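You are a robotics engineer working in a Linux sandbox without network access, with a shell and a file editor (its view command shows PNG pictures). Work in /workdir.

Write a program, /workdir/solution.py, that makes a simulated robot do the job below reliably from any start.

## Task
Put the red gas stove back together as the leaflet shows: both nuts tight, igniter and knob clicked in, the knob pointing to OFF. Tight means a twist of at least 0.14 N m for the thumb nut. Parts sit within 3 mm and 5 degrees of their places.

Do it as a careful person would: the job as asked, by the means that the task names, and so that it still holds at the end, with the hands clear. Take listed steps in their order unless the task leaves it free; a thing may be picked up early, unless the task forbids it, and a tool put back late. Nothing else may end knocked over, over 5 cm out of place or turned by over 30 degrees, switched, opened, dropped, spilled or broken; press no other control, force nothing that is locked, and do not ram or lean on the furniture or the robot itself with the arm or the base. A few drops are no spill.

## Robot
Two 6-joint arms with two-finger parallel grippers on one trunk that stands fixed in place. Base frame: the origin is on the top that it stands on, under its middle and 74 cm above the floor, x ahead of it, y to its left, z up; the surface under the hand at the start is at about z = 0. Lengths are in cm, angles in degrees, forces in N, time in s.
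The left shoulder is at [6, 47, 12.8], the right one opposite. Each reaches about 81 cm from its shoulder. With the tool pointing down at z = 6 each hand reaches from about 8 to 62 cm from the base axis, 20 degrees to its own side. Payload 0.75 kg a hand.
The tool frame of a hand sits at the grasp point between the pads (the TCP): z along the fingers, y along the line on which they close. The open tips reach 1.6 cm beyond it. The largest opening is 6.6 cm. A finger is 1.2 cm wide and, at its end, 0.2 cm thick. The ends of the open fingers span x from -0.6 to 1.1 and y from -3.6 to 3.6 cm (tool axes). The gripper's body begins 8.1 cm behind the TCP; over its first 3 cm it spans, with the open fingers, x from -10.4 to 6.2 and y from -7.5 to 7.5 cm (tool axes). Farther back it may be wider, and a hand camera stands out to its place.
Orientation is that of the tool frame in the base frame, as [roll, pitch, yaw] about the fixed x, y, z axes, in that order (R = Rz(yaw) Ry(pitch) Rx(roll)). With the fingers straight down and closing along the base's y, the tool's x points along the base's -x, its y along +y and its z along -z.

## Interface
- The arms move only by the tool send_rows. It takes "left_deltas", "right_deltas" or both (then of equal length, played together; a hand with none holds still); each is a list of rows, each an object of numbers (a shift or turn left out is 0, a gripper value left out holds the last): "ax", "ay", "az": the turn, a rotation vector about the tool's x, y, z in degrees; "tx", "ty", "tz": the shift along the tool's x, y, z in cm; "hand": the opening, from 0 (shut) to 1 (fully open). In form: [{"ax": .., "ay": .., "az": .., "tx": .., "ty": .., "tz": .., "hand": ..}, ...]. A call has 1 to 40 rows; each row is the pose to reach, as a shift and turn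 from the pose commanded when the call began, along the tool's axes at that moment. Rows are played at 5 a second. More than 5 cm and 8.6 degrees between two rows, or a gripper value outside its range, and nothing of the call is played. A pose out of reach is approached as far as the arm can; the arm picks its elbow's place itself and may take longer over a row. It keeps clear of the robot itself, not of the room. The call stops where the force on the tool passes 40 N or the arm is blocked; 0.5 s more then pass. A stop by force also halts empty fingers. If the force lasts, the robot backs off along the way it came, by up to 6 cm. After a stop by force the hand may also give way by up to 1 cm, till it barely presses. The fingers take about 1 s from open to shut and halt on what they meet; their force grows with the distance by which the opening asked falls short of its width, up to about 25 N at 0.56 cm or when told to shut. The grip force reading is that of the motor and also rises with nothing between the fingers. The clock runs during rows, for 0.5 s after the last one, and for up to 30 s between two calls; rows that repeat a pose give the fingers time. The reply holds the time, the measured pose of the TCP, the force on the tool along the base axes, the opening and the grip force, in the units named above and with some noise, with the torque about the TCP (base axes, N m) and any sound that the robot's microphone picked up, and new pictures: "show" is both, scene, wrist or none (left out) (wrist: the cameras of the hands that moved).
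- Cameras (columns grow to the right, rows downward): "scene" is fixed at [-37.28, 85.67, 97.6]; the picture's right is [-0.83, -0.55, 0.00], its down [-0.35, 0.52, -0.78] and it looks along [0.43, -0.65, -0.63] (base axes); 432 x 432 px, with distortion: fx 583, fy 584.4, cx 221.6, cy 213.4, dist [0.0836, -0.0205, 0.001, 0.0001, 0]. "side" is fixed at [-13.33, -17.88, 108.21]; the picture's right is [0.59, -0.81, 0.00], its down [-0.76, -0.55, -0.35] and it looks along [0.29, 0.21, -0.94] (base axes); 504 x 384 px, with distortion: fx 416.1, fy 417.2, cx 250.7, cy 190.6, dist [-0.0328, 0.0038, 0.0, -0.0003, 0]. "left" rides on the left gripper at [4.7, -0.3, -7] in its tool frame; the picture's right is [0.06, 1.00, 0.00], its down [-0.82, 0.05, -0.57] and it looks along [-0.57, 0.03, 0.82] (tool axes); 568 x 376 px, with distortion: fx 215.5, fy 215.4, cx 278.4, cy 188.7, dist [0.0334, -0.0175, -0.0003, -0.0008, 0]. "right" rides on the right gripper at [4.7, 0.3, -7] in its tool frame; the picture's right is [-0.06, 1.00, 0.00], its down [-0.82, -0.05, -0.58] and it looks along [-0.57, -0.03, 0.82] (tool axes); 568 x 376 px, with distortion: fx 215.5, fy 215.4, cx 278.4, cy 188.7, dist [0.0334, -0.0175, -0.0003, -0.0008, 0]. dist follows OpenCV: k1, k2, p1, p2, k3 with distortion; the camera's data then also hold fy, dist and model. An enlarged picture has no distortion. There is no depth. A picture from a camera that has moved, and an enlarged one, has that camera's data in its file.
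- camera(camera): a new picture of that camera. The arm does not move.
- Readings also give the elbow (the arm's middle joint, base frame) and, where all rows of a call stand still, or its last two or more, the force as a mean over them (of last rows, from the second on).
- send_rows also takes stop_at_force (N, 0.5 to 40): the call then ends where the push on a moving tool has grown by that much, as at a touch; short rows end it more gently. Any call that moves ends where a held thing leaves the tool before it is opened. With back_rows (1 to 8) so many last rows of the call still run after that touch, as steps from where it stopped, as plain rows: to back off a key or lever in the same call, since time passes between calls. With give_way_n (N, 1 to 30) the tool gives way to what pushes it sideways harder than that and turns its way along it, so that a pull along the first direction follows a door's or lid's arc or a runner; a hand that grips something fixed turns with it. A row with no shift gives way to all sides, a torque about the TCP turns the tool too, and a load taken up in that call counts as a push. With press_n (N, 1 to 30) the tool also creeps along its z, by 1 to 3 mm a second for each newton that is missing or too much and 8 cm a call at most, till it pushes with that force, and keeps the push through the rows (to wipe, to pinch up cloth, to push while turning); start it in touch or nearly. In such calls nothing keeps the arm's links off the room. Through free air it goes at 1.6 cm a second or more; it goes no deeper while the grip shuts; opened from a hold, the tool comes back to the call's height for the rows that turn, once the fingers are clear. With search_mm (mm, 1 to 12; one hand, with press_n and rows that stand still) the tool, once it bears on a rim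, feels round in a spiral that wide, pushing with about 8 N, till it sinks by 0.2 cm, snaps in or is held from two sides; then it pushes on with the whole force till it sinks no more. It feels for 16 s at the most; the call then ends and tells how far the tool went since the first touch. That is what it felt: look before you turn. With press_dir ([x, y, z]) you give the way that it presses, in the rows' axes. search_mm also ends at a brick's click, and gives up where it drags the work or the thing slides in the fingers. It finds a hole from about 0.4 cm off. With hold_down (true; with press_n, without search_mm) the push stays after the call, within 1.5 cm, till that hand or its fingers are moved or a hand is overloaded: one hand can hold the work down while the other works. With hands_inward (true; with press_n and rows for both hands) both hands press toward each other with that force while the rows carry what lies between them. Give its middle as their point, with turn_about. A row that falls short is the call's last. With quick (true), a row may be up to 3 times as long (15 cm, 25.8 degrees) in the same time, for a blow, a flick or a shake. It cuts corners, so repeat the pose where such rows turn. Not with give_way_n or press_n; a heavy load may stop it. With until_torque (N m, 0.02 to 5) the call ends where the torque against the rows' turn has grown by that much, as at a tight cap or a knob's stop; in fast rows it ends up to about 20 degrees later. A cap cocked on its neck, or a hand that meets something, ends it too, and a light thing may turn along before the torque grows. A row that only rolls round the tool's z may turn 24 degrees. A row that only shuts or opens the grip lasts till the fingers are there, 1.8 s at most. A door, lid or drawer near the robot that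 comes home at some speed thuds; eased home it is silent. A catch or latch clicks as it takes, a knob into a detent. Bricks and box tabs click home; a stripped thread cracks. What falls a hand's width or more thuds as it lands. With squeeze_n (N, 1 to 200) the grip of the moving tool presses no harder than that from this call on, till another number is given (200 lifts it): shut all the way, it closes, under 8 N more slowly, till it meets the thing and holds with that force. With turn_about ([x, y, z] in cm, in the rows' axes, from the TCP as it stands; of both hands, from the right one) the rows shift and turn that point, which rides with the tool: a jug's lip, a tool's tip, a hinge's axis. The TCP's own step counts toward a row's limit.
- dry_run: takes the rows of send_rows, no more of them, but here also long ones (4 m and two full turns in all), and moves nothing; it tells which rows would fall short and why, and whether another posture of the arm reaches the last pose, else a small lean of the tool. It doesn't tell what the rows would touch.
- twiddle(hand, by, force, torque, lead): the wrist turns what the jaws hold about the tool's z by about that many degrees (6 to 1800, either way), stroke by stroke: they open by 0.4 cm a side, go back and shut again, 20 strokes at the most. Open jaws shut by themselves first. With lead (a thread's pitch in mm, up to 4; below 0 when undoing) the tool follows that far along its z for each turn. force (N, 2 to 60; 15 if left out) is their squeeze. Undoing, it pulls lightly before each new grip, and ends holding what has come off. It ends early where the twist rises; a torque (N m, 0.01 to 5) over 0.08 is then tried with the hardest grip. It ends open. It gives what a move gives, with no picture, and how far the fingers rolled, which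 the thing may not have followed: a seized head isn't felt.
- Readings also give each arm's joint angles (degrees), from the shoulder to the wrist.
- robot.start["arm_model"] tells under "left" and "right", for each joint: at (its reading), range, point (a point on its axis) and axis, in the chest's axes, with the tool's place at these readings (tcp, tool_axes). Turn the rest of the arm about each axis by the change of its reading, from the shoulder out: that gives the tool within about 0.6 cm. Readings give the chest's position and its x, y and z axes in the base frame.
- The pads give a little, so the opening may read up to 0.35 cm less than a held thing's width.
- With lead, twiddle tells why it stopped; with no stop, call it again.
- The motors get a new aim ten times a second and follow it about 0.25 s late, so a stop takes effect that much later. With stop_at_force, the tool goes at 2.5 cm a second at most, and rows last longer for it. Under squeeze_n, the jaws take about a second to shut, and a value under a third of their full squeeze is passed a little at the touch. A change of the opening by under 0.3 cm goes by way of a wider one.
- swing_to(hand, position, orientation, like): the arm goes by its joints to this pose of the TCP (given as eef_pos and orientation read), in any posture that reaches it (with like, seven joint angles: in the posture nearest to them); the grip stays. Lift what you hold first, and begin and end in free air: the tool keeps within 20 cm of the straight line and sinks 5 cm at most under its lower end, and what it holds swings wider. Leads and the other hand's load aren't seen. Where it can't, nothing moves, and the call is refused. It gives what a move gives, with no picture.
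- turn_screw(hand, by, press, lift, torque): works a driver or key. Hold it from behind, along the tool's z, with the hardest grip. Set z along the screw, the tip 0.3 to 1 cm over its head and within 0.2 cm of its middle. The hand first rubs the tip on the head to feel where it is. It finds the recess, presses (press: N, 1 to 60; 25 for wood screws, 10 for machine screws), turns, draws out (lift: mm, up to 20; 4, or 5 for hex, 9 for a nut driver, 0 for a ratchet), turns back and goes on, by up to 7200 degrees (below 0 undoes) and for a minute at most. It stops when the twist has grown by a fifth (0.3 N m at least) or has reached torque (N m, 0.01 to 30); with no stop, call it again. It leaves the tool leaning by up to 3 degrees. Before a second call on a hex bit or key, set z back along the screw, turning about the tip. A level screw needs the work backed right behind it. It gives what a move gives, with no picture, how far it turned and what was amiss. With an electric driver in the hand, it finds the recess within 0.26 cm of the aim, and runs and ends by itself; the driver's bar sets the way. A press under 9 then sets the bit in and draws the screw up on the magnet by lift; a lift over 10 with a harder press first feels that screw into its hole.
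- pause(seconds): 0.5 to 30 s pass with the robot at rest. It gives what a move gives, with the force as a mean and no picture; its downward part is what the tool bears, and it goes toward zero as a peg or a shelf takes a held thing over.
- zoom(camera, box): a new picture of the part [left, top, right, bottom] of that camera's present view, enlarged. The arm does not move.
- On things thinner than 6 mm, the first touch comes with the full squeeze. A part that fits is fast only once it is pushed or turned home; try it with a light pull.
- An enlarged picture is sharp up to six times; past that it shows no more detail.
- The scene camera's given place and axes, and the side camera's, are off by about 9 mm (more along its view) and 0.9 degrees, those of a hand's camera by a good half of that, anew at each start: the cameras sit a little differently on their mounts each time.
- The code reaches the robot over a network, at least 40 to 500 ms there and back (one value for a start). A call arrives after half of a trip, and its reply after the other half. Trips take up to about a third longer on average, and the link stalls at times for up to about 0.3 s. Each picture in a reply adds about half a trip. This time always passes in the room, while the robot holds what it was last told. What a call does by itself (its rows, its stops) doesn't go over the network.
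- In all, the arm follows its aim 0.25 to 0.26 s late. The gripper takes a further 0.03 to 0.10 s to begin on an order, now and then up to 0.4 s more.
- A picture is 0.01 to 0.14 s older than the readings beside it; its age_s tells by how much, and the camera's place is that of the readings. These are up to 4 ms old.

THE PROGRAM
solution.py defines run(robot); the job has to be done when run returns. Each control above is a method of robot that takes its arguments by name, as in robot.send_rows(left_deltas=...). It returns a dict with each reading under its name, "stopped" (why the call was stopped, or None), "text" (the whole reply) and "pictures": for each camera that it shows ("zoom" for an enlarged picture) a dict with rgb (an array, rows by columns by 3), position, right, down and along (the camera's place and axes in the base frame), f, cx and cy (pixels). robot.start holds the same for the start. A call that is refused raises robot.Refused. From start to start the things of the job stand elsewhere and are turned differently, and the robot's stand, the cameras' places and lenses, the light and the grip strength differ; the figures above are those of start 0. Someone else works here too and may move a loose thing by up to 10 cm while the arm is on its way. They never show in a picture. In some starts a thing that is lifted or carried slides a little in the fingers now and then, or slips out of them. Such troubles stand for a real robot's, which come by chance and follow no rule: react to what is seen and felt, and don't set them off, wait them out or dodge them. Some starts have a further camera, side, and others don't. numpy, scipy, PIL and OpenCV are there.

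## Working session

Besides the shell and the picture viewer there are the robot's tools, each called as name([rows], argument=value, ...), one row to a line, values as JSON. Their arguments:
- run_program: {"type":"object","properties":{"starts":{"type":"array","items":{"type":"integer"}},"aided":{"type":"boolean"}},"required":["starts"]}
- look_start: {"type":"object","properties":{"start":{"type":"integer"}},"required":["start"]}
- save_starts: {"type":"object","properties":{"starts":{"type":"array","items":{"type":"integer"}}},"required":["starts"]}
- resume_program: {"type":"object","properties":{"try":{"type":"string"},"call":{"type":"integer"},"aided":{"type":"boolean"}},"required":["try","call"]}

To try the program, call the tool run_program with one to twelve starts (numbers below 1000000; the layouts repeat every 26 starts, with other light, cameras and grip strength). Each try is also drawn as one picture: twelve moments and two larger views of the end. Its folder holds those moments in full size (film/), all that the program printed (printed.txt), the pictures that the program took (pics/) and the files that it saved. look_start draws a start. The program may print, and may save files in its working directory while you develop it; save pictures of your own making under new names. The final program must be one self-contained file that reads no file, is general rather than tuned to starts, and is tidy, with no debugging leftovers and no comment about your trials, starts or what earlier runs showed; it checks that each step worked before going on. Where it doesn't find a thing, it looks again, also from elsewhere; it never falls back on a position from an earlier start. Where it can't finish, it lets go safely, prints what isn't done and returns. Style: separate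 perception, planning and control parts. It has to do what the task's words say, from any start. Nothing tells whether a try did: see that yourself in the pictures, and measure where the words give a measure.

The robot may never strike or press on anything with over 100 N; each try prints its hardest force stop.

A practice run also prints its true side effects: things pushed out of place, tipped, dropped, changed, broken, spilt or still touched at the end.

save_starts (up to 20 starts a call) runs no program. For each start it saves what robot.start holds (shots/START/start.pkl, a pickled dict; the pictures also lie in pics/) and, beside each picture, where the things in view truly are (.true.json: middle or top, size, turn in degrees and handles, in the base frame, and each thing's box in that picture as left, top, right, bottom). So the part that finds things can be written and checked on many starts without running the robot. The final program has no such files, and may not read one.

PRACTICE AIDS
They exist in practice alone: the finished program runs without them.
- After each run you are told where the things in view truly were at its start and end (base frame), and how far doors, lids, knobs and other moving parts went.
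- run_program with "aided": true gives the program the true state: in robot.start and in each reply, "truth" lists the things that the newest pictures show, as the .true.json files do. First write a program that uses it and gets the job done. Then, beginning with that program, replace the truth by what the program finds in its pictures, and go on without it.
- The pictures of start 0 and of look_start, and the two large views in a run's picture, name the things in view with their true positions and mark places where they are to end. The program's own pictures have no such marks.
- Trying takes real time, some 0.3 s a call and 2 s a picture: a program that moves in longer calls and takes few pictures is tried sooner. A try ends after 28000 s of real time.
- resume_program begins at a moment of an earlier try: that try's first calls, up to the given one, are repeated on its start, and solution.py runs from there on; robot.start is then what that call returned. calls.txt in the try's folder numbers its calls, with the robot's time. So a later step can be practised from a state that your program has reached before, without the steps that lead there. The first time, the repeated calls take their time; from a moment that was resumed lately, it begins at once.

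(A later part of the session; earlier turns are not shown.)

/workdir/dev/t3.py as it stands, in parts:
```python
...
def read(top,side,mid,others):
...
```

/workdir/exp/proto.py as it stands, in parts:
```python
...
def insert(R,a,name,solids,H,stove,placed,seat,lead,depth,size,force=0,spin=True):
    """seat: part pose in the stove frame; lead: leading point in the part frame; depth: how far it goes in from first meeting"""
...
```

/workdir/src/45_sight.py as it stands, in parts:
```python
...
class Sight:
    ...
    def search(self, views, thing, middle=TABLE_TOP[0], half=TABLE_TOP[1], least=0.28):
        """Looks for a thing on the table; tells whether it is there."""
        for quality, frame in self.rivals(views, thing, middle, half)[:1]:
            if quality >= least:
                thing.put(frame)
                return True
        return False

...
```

View /workdir/view/a.png

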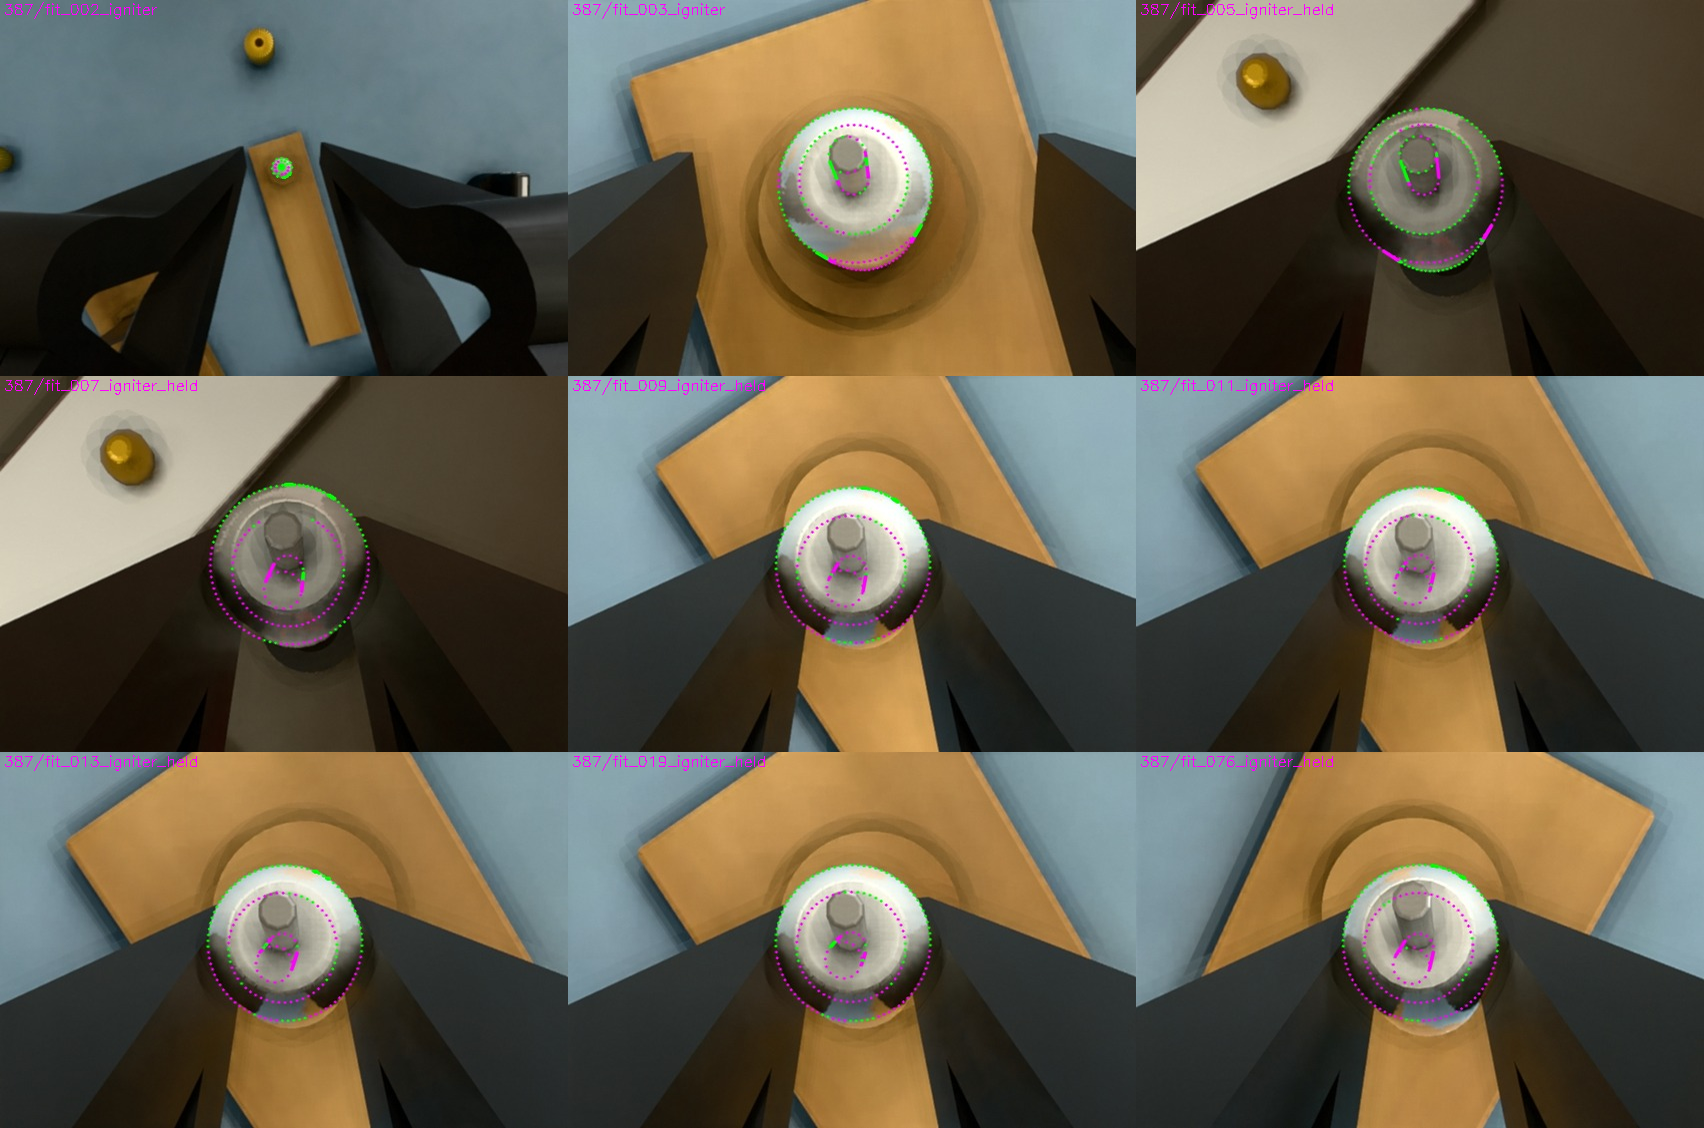

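```bash
cd /workdir; cat src/45_sight.py; diff src_ctx13b/45_sight.py src/45_sight.py; diff src_ctx13b/80_skills.py src/80_skills.py
```

```text
# ======================================================================================
# Perception: keeping the scene up to date
# ======================================================================================

# Areas to search: (middle, half size).
TABLE_TOP = (28, 0), (44, 72)
BETWEEN_THE_ARMS = (32, 0), (34, 40)
FAR_SIDE = (52, 0), (24, 40)


class Sight:
    """Finds things in views and keeps their poses in step with what the views show."""

    def __init__(self, scene):
        self.scene = scene
        self.refuted = []  # (kind, pose) of what a closer look did not bear out

    def whole(self, thing):
        """The solids of a thing with all that rides on it, and the other bodies."""
        riders = [other for other in self.scene.things if other.rides_on(thing)]
        solids = thing.kind.solids + [solid.moved(inverse(thing.frame) @ rider.frame)
                                      for rider in riders for solid in rider.kind.solids]
        return solids, self.scene.obstacles(thing, *riders)

    def levels(self, views, thing, middle, half):
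        """Yields (chart, height, paints) for the table and, for a small thing, the ledges on which it may rest."""
        yield Chart(views, self.whole(thing)[1], middle, half, 1.0 if thing.kind.size > 30 else 0.5), 0.0, ['table']
        owners = self.scene.things if thing.grip else self.scene.all(BOARD)
        for owner in owners if thing.kind.size < 10 else ():
            reach = owner.kind.size / 2
            if owner.kind.ledge and (np.abs(owner.middle[:2] - middle) < np.add(half, reach)).all():
                family = [other for other in self.scene.things if other.root is owner.root]
                chart = Chart(views, self.scene.obstacles(thing, *family), owner.middle[:2], (reach, reach), 0.5)
                height, paint = owner.kind.ledge
                yield chart, owner.frame[2, 3] + height, ['floor' if owner.root.kind is CASE else 'table', paint]

    def yaws(self, thing, period):
        """The turns worth trying: the leaflet faces the robot, and the stove, once found, is not turned round."""
        if thing.kind is LEAFLET:
            return -10, 0, 10
        if thing.kind is CASE and thing in self.scene.things:
            return yaw_of(thing.frame) + np.arange(-40, 41, 10)
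        return np.arange(0, period or 1, 10)

    def rivals(self, views, thing, middle, half):
        """(quality, pose) of the likeliest places of a thing on this part of the table, the best first."""
        kind, (solids, others), found = thing.kind, self.whole(thing), []
        rests = [np.eye(4)] if kind.stands else kind.lying
        for (chart, height, paints), rest in itertools.product(self.levels(views, thing, middle, half), rests):
            period = 0 if kind is KNOB else kind.period if kind.stands else 360
            for place in chart.candidates(solids, raised(rest, height), self.yaws(thing, period), period, 4, paints):
                if self.credit(kind, place, others):
                    quality, frame = verify(views, solids, place, others, kind.size)
                    frame = slid(place, raised(frame, place[2, 3] - frame[2, 3]))
                    allowance = (1.5 if kind in (NUT, KNOB) else 1.0) * (0.9 if height else 1.0)
                    found.append((quality * allowance * self.credit(kind, frame, others), frame))
        return sorted(found, key=itemgetter(0), reverse=True)

    def credit(self, kind, frame, others):
        """How credible a place is: not in the air or in something else, and hardly where the thing was missed.

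        Nor is a nut likely close by the ring, a stretch of whose rim may pass for one.
        """
        middle, foot = apply(frame, kind.middle), apply(frame, kind.skin)[:, 2].min()
        room = min(0.6, 0.8 * (middle[2] - foot))
        if kind.size < 30 and (least_gap(middle[None], others, room) < room
                               or least_gap(np.array([[*middle[:2], foot - 0.1]]), others, 0.1) > 0):
            return 0.0
        by_ring = kind is NUT and distance(self.scene.one(RING).middle, middle) < 7
        return 0.5 ** (self.misses(kind, middle) + by_ring)

    def refute(self, thing):
        self.refuted.append((thing.kind, thing.frame))

    def misses(self, kind, middle):
        return sum(other is kind and distance(apply(place, kind.middle), middle) < 1.5 for other, place in self.refuted)

    def search(self, views, thing, middle=TABLE_TOP[0], half=TABLE_TOP[1], least=0.28):
        """Looks for a thing on the table; tells whether it is there."""
        for quality, frame in self.rivals(views, thing, middle, half)[:1]:
            if quality >= least:
                thing.put(frame)
                return True
        return False

    def relocate(self, views, thing, middle, half):
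        """Looks for a thing in its holder and on the table; gives what is still missing, it or its holder, or None."""
        def turns_up(wanted):
            return self.search(views, wanted, middle, np.full(2, half + wanted.kind.size), 0.33)

        root = thing.root
        found = root.kind is not CASE and turns_up(root)
        if not found and (root is not thing or root.kind is CASE):
            found = self.track_root(views[-1], root) or (root.kind is CASE and turns_up(root))
        if not found:
            return root
        return None if thing is root or self.track_astray(views[-2:], thing) or turns_up(thing) else thing

    def fit(self, views, thing, pivot, spread, moves=(np.eye(4),), reach=10.0):
        """Fits a thing from these changes of its pose; they and the spread are given along the axes of the pivot."""
        solids, others = self.whole(thing)
        start = thing.frame
        starts = [pivot @ move @ inverse(pivot) @ start for move in moves]
        if thing.kind is NUT and all(view.enlarged for view in views):
            solids, starts = KNURLED, [frame @ turn(z=angle) for frame in starts for angle in (0, 4, 8)]
        fit = best_fit(views, solids, starts, spread, others, reach, pivot=inverse(start) @ pivot)
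        if thing.kind.lookalikes and 0.25 < fit.support < 0.75:
            starts = [fit.frame @ change for change in thing.kind.lookalikes]
            rival = best_fit(views, solids, starts, spread, others, reach, 0.88, pivot=inverse(start) @ pivot)
            fit = rival if rival.support > fit.support + 0.09 else fit
        if not thing.kind.period:
            fit.frame = fit.frame @ turn(z=-rotation_vector(inverse(start) @ fit.frame)[2])
        return fit

    def track(self, view, thing, across, height, tilt, yaw, least=0.4, step=0.0, reach=10.0):
        """Moves a resting thing to where the view shows it, given these doubts; tells whether it is there."""
        moves, pivot = around(np.eye(4), step)[:9 if step else 1], pose(apply(thing.frame, thing.kind.middle * UP))
        fit = self.fit([view], thing, pivot, (across, across, height, tilt, tilt, yaw), moves, reach)
        if fit.support < least or fit.points < 12:
            return False
        thing.put(fit.frame if thing.kind is CASE else slid(thing.frame, fit.frame), thing.holder)
        return True

    def track_root(self, view, thing):
        """Corrects the pose of a thing that is on the table; tells whether it is there.

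        A round thing needs less support than one with straight edges, and so does one that keeps turning up there.
        """
        if thing.kind is not CASE:
            least = (0.5 if thing.kind.period else 0.36) * 0.8 ** min(self.misses(thing.kind, thing.middle), 2)
            return self.track(view, thing, 0.6, 0.15, 0.3, 8, step=0.6, least=least)
        before = thing.local
        thing.put(levelled(before))
        found = self.track(view, thing, 0.4, 0.2, 0.5, 1, reach=12, step=0.5, least=0.45)
        if not found:
            thing.put(before)
        return found

    def track_rider(self, view, thing):
        """Corrects the pose of a thing that rests on another; tells whether it is there."""
        return self.track(view, thing, 0.1, 0.1, 0.3, 2, reach=4)

    def track_astray(self, views, thing):
        """Looks for a thing that may have come to rest beside or askew in its seat; tells whether it is there."""
        moves = [raised(move, height) for height in (0.2, 1.0) for move in around(np.eye(4), 0.7)]
        if thing.kind is PRONG:
            moves += [shift(z=1) @ turn(y=pitch) for pitch in (-20, 20, 45)]
        pivot = thing.frame @ shift(z=thing.kind.middle[2])
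        fit = self.fit(views, thing, pivot, (0.5, 0.5, 0.4, 8, 8, 8), moves, views[-1].focal[0] / 25)
        if fit.support < 0.5 or fit.points < 12:
            return False
        thing.put(fit.frame, thing.holder)
        return True

    def track_held(self, view, thing):
        """Corrects the pose of a thing in the hand, where it can slide and turn between the pads.

        A prong lies flat between them and is seen edge on, which shows too little for a wide search.
        """
        pivot = thing.holder.frame @ pose(thing.grip.pad)
        spread = (0.08, 0.02, 0.06, 0.2, 1.5, 0.5) if thing.kind is PRONG else (0.1, 0.06, 0.1, 1.0, 2.0, 2.0)
        fit = self.fit([view], thing, pivot, spread)
        for step, pitch, reach in ((0.3, 8, 16), (0.6, 15, 30)):
            if fit.support < 0.5 and thing.kind is not PRONG:
                moves = [shift(x * step, 0, z * step) for x in (0, -1, 1) for z in (0, 1.4, -1)]
                moves += [turn(y=multiple * pitch) for multiple in (2, -2, 3, -3, 4, -4)]
                wide = self.fit([view], thing, pivot, (step, 0.06, step, 1.5, pitch, 2.0), moves, reach)
                fit = wide if wide.support > fit.support + 0.08 else fit
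        if fit.support >= 0.3:
            thing.put(fit.frame, thing.holder)
        return fit.support >= 0.3

    def misfit(self, views, thing):
        """How far, across the lines of sight, and by how many degrees a resting thing is seen to be from its pose."""
        reach = max(view.focal[0] for view in views) / 40 + 4
        fit = self.fit(views, thing, pose(thing.middle), (0.25, 0.25, 0.25, 3, 3, 3), reach=reach)
        if fit.support < 0.4:
            return np.inf, np.inf
        sightlines = unit([thing.middle - view.frame[:3, 3] for view in views])
        offsets = np.cross(apply(fit.frame, thing.kind.middle) - thing.middle, sightlines)
        return np.linalg.norm(offsets, axis=1).max(), angle_between(fit.frame, thing.frame)

    def read_pointer(self, view, knob):
        """Turns the knob's pose by half a turn if its white mark is at the other end."""
        marks = [[(end * x, 0, 2.84) for x in np.linspace(0.5, 1.3, 9)] for end in (1, -1)]
        ahead, behind = view.colours(view.project(apply(knob.frame, marks))).mean((1, 2))
        if behind > ahead:
            knob.local = knob.local @ turn(z=180)

    def read_nut(self, top, side, nut):
        """Finds out where and how a loose nut rests, from enlarged views; tells whether it is there."""
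        rays = [view.rays(brass_spot(view, nut.middle, 1.6)) for view in (top, side)]
        place = crossing([view.frame[:3, 3] for view in (top, side)], rays)
        likeness, rated = nut_likeness(top, place) + nut_likeness(side, place), []
        for number in (0, 1, 2 + likeness[2:].argmax()):
            start = pose(place - apply(NUT_RESTS[number], KNURL)) @ NUT_RESTS[number]
            fit = fit_pose([top, side], NUT.solids, start, (0.3, 0.3, 0.3, 6, 6, 6), self.scene.obstacles(nut),
                           top.focal[0] / 40, inverse(start) @ pose(place))
            rated.append((fit.support + likeness[number], slid(start, fit.frame)))
        quality, frame = max(rated, key=itemgetter(0))
        if quality > 1.55:
            nut.put(raised(frame, max(-apply(frame, NUT.skin)[:, 2].min(), 0)))
        return quality > 1.55
167a168
>                 moves += [turn(y=multiple * pitch) for multiple in (2, -2, 3, -3, 4, -4)]
234,235c234,235
<     def approach(self, thing, seat):
<         """Brings the held thing over its seat; gives the seat, turned as it suits the arm, and whether it is seen."""
---
>     def hover(self, thing, seat):
>         """Brings the held thing over its seat; gives the seat, turned as it suits the arm."""
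237c237,239
<         frame = best_seating(arm, thing.kind, seat, grip, self.scene.obstacles(thing))[1]
---
>         cost, frame = best_seating(arm, thing.kind, seat, grip, self.scene.obstacles(thing))
>         if cost >= NO_WAY and angle_between(grip.tool, thing.grip.tool) > SLIGHT_TURN and seat is not thing.home:
>             raise Trouble(f'the {thing.kind.name} has turned too far in the hand')
242c244,255
<         return seat, self.sight_seat(thing, seat)
---
>         return seat
> 
>     def approach(self, thing, seat):
>         """Hovers over the seat, and does so anew if that has moved or the thing has turned in the hand."""
>         held, turned = thing.local, self.hover(thing, seat)
>         if not self.sight_seat(thing, seat):
>             self.look_round(seat.holder.root)
>         elif angle_between(held, thing.local) < SLIGHT_TURN:
>             return turned
>         turned = self.hover(thing, seat)
>         self.sight_seat(thing, seat)
>         return turned
261,264c274
<         turned, seen = self.approach(thing, seat)
<         if not seen:
<             self.look_round(seat.holder.root)
<             turned, _ = self.approach(thing, seat)
---
>         turned = self.approach(thing, seat)
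270a281
>             held = thing.local
272a284,287
>             if angle_between(held, thing.local) > SLIGHT_TURN:
>                 self.lift_clear(thing)
>                 turned = self.approach(thing, seat)
>                 continue
```

```bash
cd /workdir; cat src/30_edges.py; grep -n -i -A14 "^IGNITER" src/20_models.py
```

```text
# ======================================================================================
# Perception: fitting a solid's edges to pictures
# ======================================================================================

class View:
    """A picture, the pose of its camera (x right, y down, z along), the fingers in it and the table's tone."""

    def __init__(self, picture, frame=None, fingers=(), table=None):
        self.fingers, self.table, self.shares = list(fingers), table, None
        self.rgb = np.ascontiguousarray(picture['rgb'])
        self.smooth = cv2.GaussianBlur(self.rgb.astype(np.float32), (0, 0), 0.6)
        self.size = np.array(self.rgb.shape[1::-1])
        self.focal = np.array([picture['f'], picture.get('fy', picture['f'])], float)
        self.enlarged = self.focal[0] > 450
        self.centre = np.array([picture['cx'], picture['cy']], float)
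        self.lens = np.asarray(picture.get('dist', np.zeros(5)), float)
        left, _, right = np.linalg.svd(np.c_[picture['right'], picture['down'], picture['along']])
        self.frame = pose(picture['position'], left @ right) if frame is None else frame

    def carry(self, change):
        """Moves the camera and the fingers along with the things that they show."""
        self.frame, self.fingers = change @ self.frame, [(solids, change @ tool) for solids, tool in self.fingers]

    def distort(self, flat):
        k1, k2, p1, p2, k3 = self.lens
        x, y = flat[..., 0], flat[..., 1]
        square = np.minimum(x * x + y * y, 3.0)
        gain = 1 + square * (k1 + square * (k2 + square * k3))
        return np.stack([x * gain + 2 * p1 * x * y + p2 * (square + 2 * x * x),
                         y * gain + 2 * p2 * x * y + p1 * (square + 2 * y * y)], -1)

    def project(self, points):
        local = apply(inverse(self.frame), points)
        flat = np.where(local[..., 2:] > 0.5, local[..., :2] / np.maximum(local[..., 2:], 0.5), 99.0)
        return self.distort(flat) * self.focal + self.centre

    def rays(self, pixels):
        wanted = (np.asarray(pixels, float) - self.centre) / self.focal
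        flat = wanted.copy()
        for _ in range(6):
            flat += wanted - self.distort(flat)
        return unit(np.concatenate([flat, np.ones_like(flat[..., :1])], -1)) @ self.frame[:3, :3].T

    def holds(self, pixels, margin=0.0):
        return ((pixels >= margin) & (pixels <= self.size - 1 - margin)).all(-1)

    def colours(self, pixels):
        """Colours at a two-dimensional array of pixels."""
        return cv2.remap(self.smooth, pixels.astype(np.float32), None, cv2.INTER_CUBIC,
                         borderMode=cv2.BORDER_REPLICATE)


def tone(colours):
    """Brightness and two hues on a logarithmic scale, so that differences ignore exposure."""
    red, green, blue = np.moveaxis(np.log(np.maximum(colours, 0) + 20.0), -1, 0)
    return np.stack([(red + green + blue) / 3, red - green, green - blue], -1)


class Trace:
    """The visible edges of one body in one view, with the colour step expected across each."""

    def __init__(self, view, solids, frame, others, spacing=5.0):
        self.view = view
        eye = view.frame[:3, 3]
        local_eye = apply(inverse(frame), eye)
        scale = np.median([distance(solid.centre, local_eye) for solid in solids]) / view.focal[0]
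        pieces = [piece for solid in solids if solid.traced for piece in solid.outline(local_eye, spacing * scale)]
        sharp, tangents, points = (np.concatenate(column) for column in zip(*pieces))
        index = np.flatnonzero(view.holds(view.project(apply(frame, sharp)), 4))
        world = apply(frame, sharp[index])
        pixels = view.project(world)
        along = unit(view.project(world + 0.01 * tangents[index] @ frame[:3, :3].T) - pixels)
        across = np.c_[-along[:, 1], along[:, 0]]
        rays = np.concatenate([unit(world - eye), view.rays(pixels + 1.3 * across),
                               view.rays(pixels - 1.3 * across)])
        depth, paint, normal, owner = (np.split(column, 3) for column in
                                       cast_rays([(solids, frame), *view.fingers, *others], eye, rays))
        keep = depth[0] > np.linalg.norm(world - eye, axis=1) - 0.06
        keep &= (owner[1] == 0) | (owner[2] == 0)
        keep &= (paint[1] != paint[2]) | (np.abs(normal[1] - normal[2])[:, 2] > 0.4)
        keep &= ~(np.isin(paint[1], DARK) & np.isin(paint[2], DARK))
        sides = [tone(PAINT_COLOURS[paint[n]] * (0.5 + 0.5 * np.clip(normal[n][:, 2:], 0, 1))) for n in (1, 2)]
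        self.points, self.tangents = points[index[keep]], tangents[index[keep]]
        self.expected = (sides[0] - sides[1])[keep]
        self.open_minded = (np.isin(paint[1], FICKLE) | np.isin(paint[2], FICKLE))[keep]

    def search(self, frame, reach):
        """Looks across each edge for colour steps, and rates how well each fits the expected one."""
        world = apply(frame, self.points)
        self.anchor = self.view.project(world)
        along = unit(self.view.project(world + 0.01 * self.tangents @ frame[:3, :3].T) - self.anchor)
        self.across = np.c_[-along[:, 1], along[:, 0]]
        offsets = np.arange(-reach - 2.5, reach + 2.6, 0.5)
        line = self.anchor[:, None] + offsets[:, None] * self.across[:, None]
        profile = sum(self.view.colours(line + side * along[:, None]) for side in (-1.2, 0, 1.2)) / 3
        slope = np.linalg.norm(profile[:, 2:] - profile[:, :-2], axis=2)[:, 2:-2]
        before, peak, after = slope[:, :-2], slope[:, 1:-1], slope[:, 2:]
        tones = tone(profile)
        step = tones[:, 8:] - tones[:, :-8]
        expected = self.expected[:, None]
        share = (step[..., 1:] * expected[..., 1:]).sum(2) / ((expected[..., 1:] ** 2).sum(2) + 1e-3)
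        hue_error = np.linalg.norm(step[..., 1:] - np.clip(share, 0.45, 1.8)[..., None] * expected[..., 1:], axis=2)
        hue_error /= 0.2 + 0.25 * np.linalg.norm(expected[..., 1:], axis=2) + 0.15 * np.abs(step[..., 0])
        light = step[..., 0] * np.sign(expected[..., 0])
        light_error = np.maximum(0.6 * np.abs(expected[..., 0]) - 0.2 - light, 0) / 0.35
        likeness = np.where(self.open_minded[:, None], 0.7, np.exp(-hue_error ** 2 - light_error ** 2))
        strength = np.tanh(np.linalg.norm(step, axis=2) / 0.35) * np.tanh(np.maximum(peak - 2.5, 0) / 12)
        is_peak = (peak >= before) & (peak > after) & self.view.holds(line[:, 4:-4], 2)
        self.merit = np.where(is_peak, likeness * strength, 0)
        self.offsets = offsets[4:-4] + 0.25 * (before - after) / np.minimum(before - 2 * peak + after, -1e-6)

    def position(self, frame):
        return ((self.view.project(apply(frame, self.points)) - self.anchor) * self.across).sum(1)

    def match(self, frame, width):
        """For each point the offset to the likeliest step near it, and that step's weight."""
        gaps = self.offsets - self.position(frame)[:, None]
        weights = self.merit / (1 + (gaps / width) ** 2) ** 2
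        rows, best = np.arange(len(gaps)), weights.argmax(1)
        return np.where(weights[rows, best] > 0, gaps[rows, best], 0), weights[rows, best]


@dataclass
class Fit:
    """The pose of a body as the views show it."""

    frame: np.ndarray
    support: float           # the share of its visible edges that they bear out
    points: int              # on those edges
    information: np.ndarray  # the inverse of the pose's covariance


def fit_pose(views, solids, start, spread, others=(), reach=8.0, pivot=np.eye(4)):
    """Moves a body from start till its edges lie on those in the views.

    spread is the doubt about start: shifts along and turns about the axes of the body's pivot frame.
    """
    prior = np.diag(1 / np.asarray(spread, float) ** 2)
    back = inverse(pivot)

    def placed(vector):
        return start @ pivot @ from_vector(vector) @ back

    state, information, traces = np.zeros(6), prior, []
    stages = [reach / 2 ** n for n in range(8) if reach / 2 ** n > 3.5] + [3.0, 2.0]
    for stage in stages:
        traces = [Trace(view, solids, placed(state), others) for view in views]
        traces = [trace for trace in traces if len(trace.points) > 3]
        if not traces:
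            return Fit(start, 0.0, 0, prior)
        slopes = []
        for trace in traces:
            trace.search(placed(state), np.ceil(stage))
            slopes.append(np.stack([trace.position(placed(state + 0.01 * axis)) / 0.01 for axis in np.eye(6)], 1))
        slopes = np.concatenate(slopes)
        for width in np.geomspace(stage, max(stage / 3, 0.8), 5):
            gaps, weights = map(np.concatenate, zip(*(trace.match(placed(state), width) for trace in traces)))
            weighted = slopes.T * weights
            information = weighted @ slopes + prior
            state = state + np.linalg.solve(information, weighted @ gaps - prior @ state)
    found = np.concatenate([trace.match(placed(state), 1.5)[1] for trace in traces]) > 0.15
    return Fit(placed(state), float(found.mean()), len(found), information)
155:IGNITER_IN_BOARD = shift(z=0.8)
156-PRONGS_IN_RACK = [shift(y=y, z=1.2) for y in (-6, -2, 2, 6)]
157-
158-
159-def board_solids():
160-    """The origin is under the igniter's holder."""
161-    return [box((-14.5, 2.5), (-2.2, 2.2), (0, 0.55), 'wood'), rod(1.1, (0.55, 1.86), 'wood')]
162-
163-
164-def rack_solids():
165-    return [box((-2.5, 4.5), (-8, 8), (0, 1.12), 'wood'),
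166-            *(box((-1.63, 1.63), (-0.68, 0.68), (-0.08, 1.15), 'wood', seat) for seat in PRONGS_IN_RACK)]
167-
168-
169-def leaflet_solids():
--
231:IGNITER = Kind('igniter', igniter_solids(), 0, grips((0, 0, 2.35), 1.1, 3.2, (0,), range(-64, 65, 8), (0.3, 0, 1.35)),
232-               stands=False, lying=(shift(x=-2.6, z=0.6) @ turn(y=90),))
233-BODY = Kind('burner body', body_solids(), 180, grips((0, 0, 4.1), 5.56, FULL_OPENING, range(0, 180, 15)),
234-            ledge=(0.26, 'cast'), lookalikes=spins(180))
235-NUT = Kind('thumb nut', nut_solids(), 0, grips((0, 0, 1.0), 2.08, 3.4, (0,), range(-176, 181, 8), (0, 0, 1.1)),
236-           lying=(shift(x=-0.8, z=1.06) @ turn(y=90),), slack=20)
237-NUT_RESTS = [np.eye(4), turn(y=180),  # upright, on its head, on its side, and tipped onto its collar
238-             *(turn(z=yaw) @ turn(y=tilt) for tilt in (90, 56) for yaw in range(0, 360, 15))]
239-KNURL = np.array([0.0, 0.0, 1.0])  # the middle of the nut's rim
240-KNURLED = knurled_solids()
241-PLATE = Kind('drip plate', plate_solids(), 90,
242-             [grip for angle in range(-30, 31, 15)
243-              for grip in grips(rotation(angle * UP) @ (5.35, 0, 1.15), 0.26, 2.2, (angle + 90, angle - 90))],
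244-             ledge=(PLATE_TOP, 'steel'))
245-RING = Kind('flame ring', ring_solids(), 0, grips((0, 0, 1.15), 5.7, FULL_OPENING, (0,)))
```

```bash
cd /workdir; cat > /tmp/hs.py <<'E'
import glob,re,sys
name=sys.argv[1]
for f in sorted(glob.glob('runs/0[123]*_start*/dev.txt')):
    L=open(f).read().splitlines();out=[]
    for i,l in enumerate(L):
        if ('held '+name) in l:
            fits=[];j=i-1
            while re.search(r'fit \d+ '+name,L[j]) and L[j].split()[1]==l.split()[1]:
                fits.insert(0,re.search(r' (\d\.\d\d)/',L[j]).group(1));j-=1
            if len(fits)>1: out.append('/'.join(fits)+' '+l[l.index('['):] if '[' in l else '/'.join(fits))
            else: out.append('/'.join(fits))
    if out and (len(sys.argv)<3 or any('/' in o for o in out)): print(f.split('/')[1],' '.join(out[:8]))
E
python /tmp/hs.py igniter | cut -c1-220 | tail -130
```

```text
014_start0 0.65 0.56
014_start1 0.69 0.63
014_start8 0.56 0.61
015_start130 0.58 0.52
015_start131 0.63 0.61
015_start132 0.64 0.59
015_start133 0.60 0.57
015_start134 0.49/0.52 [-0.01 0.01 -0.04|0.1 -0.2 -0.1] 0.63
015_start135 0.56 0.61
015_start136 0.68 0.65
015_start137 0.67 0.61
015_start138 0.56 0.58
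015_start139 0.64 0.62
015_start140 0.68 0.63
015_start143 0.69 0.70
017_start135 0.59 0.62
017_start144 0.57 0.56
017_start145 0.67 0.60
017_start146 0.62 0.61
017_start147 0.64 0.71
017_start148 0.51 0.57
017_start149 0.52 0.50
017_start150 0.59 0.62
017_start151 0.64 0.69
017_start153 0.63 0.63
017_start154 0.63 0.66
017_start156 0.51 0.47/0.48 [0.01 0.00 -0.02|-0.0 -0.1 0.0]
020_start167 0.59 0.56
020_start168 0.56 0.60
020_start178 0.60 0.59
020_start181 0.64 0.66
022_start167 0.56 0.56
022_start168 0.58 0.60
022_start178 0.63 0.59
022_start181 0.67 0.66
022_start183 0.62 0.56
022_start185 0.57 0.59
022_start188 0.51 0.53
022_start191 0.66 0.67
024_start208 0.50 0.53
024_start210 0.59 0.55
024_start212 0.62 0.75
024_start213 0.62 0.68
024_start215 0.53 0.58
024_start216 0.55 0.60
024_start218 0.66 0.67
024_start221 0.63 0.63
026_start222 0.58 0.54
026_start223 0.70 0.70
026_start224 0.63 0.61
026_start225 0.55 0.69
026_start226 0.59 0.57
026_start227 0.55 0.57
026_start228 0.56 0.58
026_start229 0.69 0.68
026_start231 0.59 0.67
026_start232 0.53 0.65
026_start233 0.64 0.70
026_start234 0.57 0.56
027_start235 0.65 0.57
027_start236 0.56 0.61
027_start237 0.59 0.53
027_start238 0.60 0.76
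027_start239 0.61 0.58
027_start240 0.51 0.50
027_start241 0.59 0.55
027_start243 0.68 0.66
027_start244 0.68 0.64
028_start246 0.57 0.59
028_start247 0.65 0.60
028_start248 0.65 0.62
028_start249 0.62 0.59
028_start250 0.66 0.63
028_start251 0.64 0.64
028_start252 0.59 0.65
028_start253 0.56 0.49/0.51/0.50 [-0.00 0.00 0.01|0.0 0.0 0.0]
028_start254 0.64 0.64
028_start255 0.61 0.67
028_start268 0.57 0.61
028_start269 0.68 0.64
030_start257 0.51 0.51
030_start283 0.71 0.76
030_start309 0.61 0.72
030_start335 0.58 0.60
030_start361 0.49/0.56/0.55 [0.01 0.01 -0.04|-0.1 -0.0 -0.0] 0.64
030_start387 0.48/0.48/0.56 [0.30 0.02 -0.09|-0.1 10.6 -0.1] 0.57 0.58 0.58 0.58 0.63 0.40/0.60 [0.02 -0.02 -0.01|0.8 0.7 0.3] 0.59
030_start413 0.60 0.63
030_start439 0.67 0.73
```

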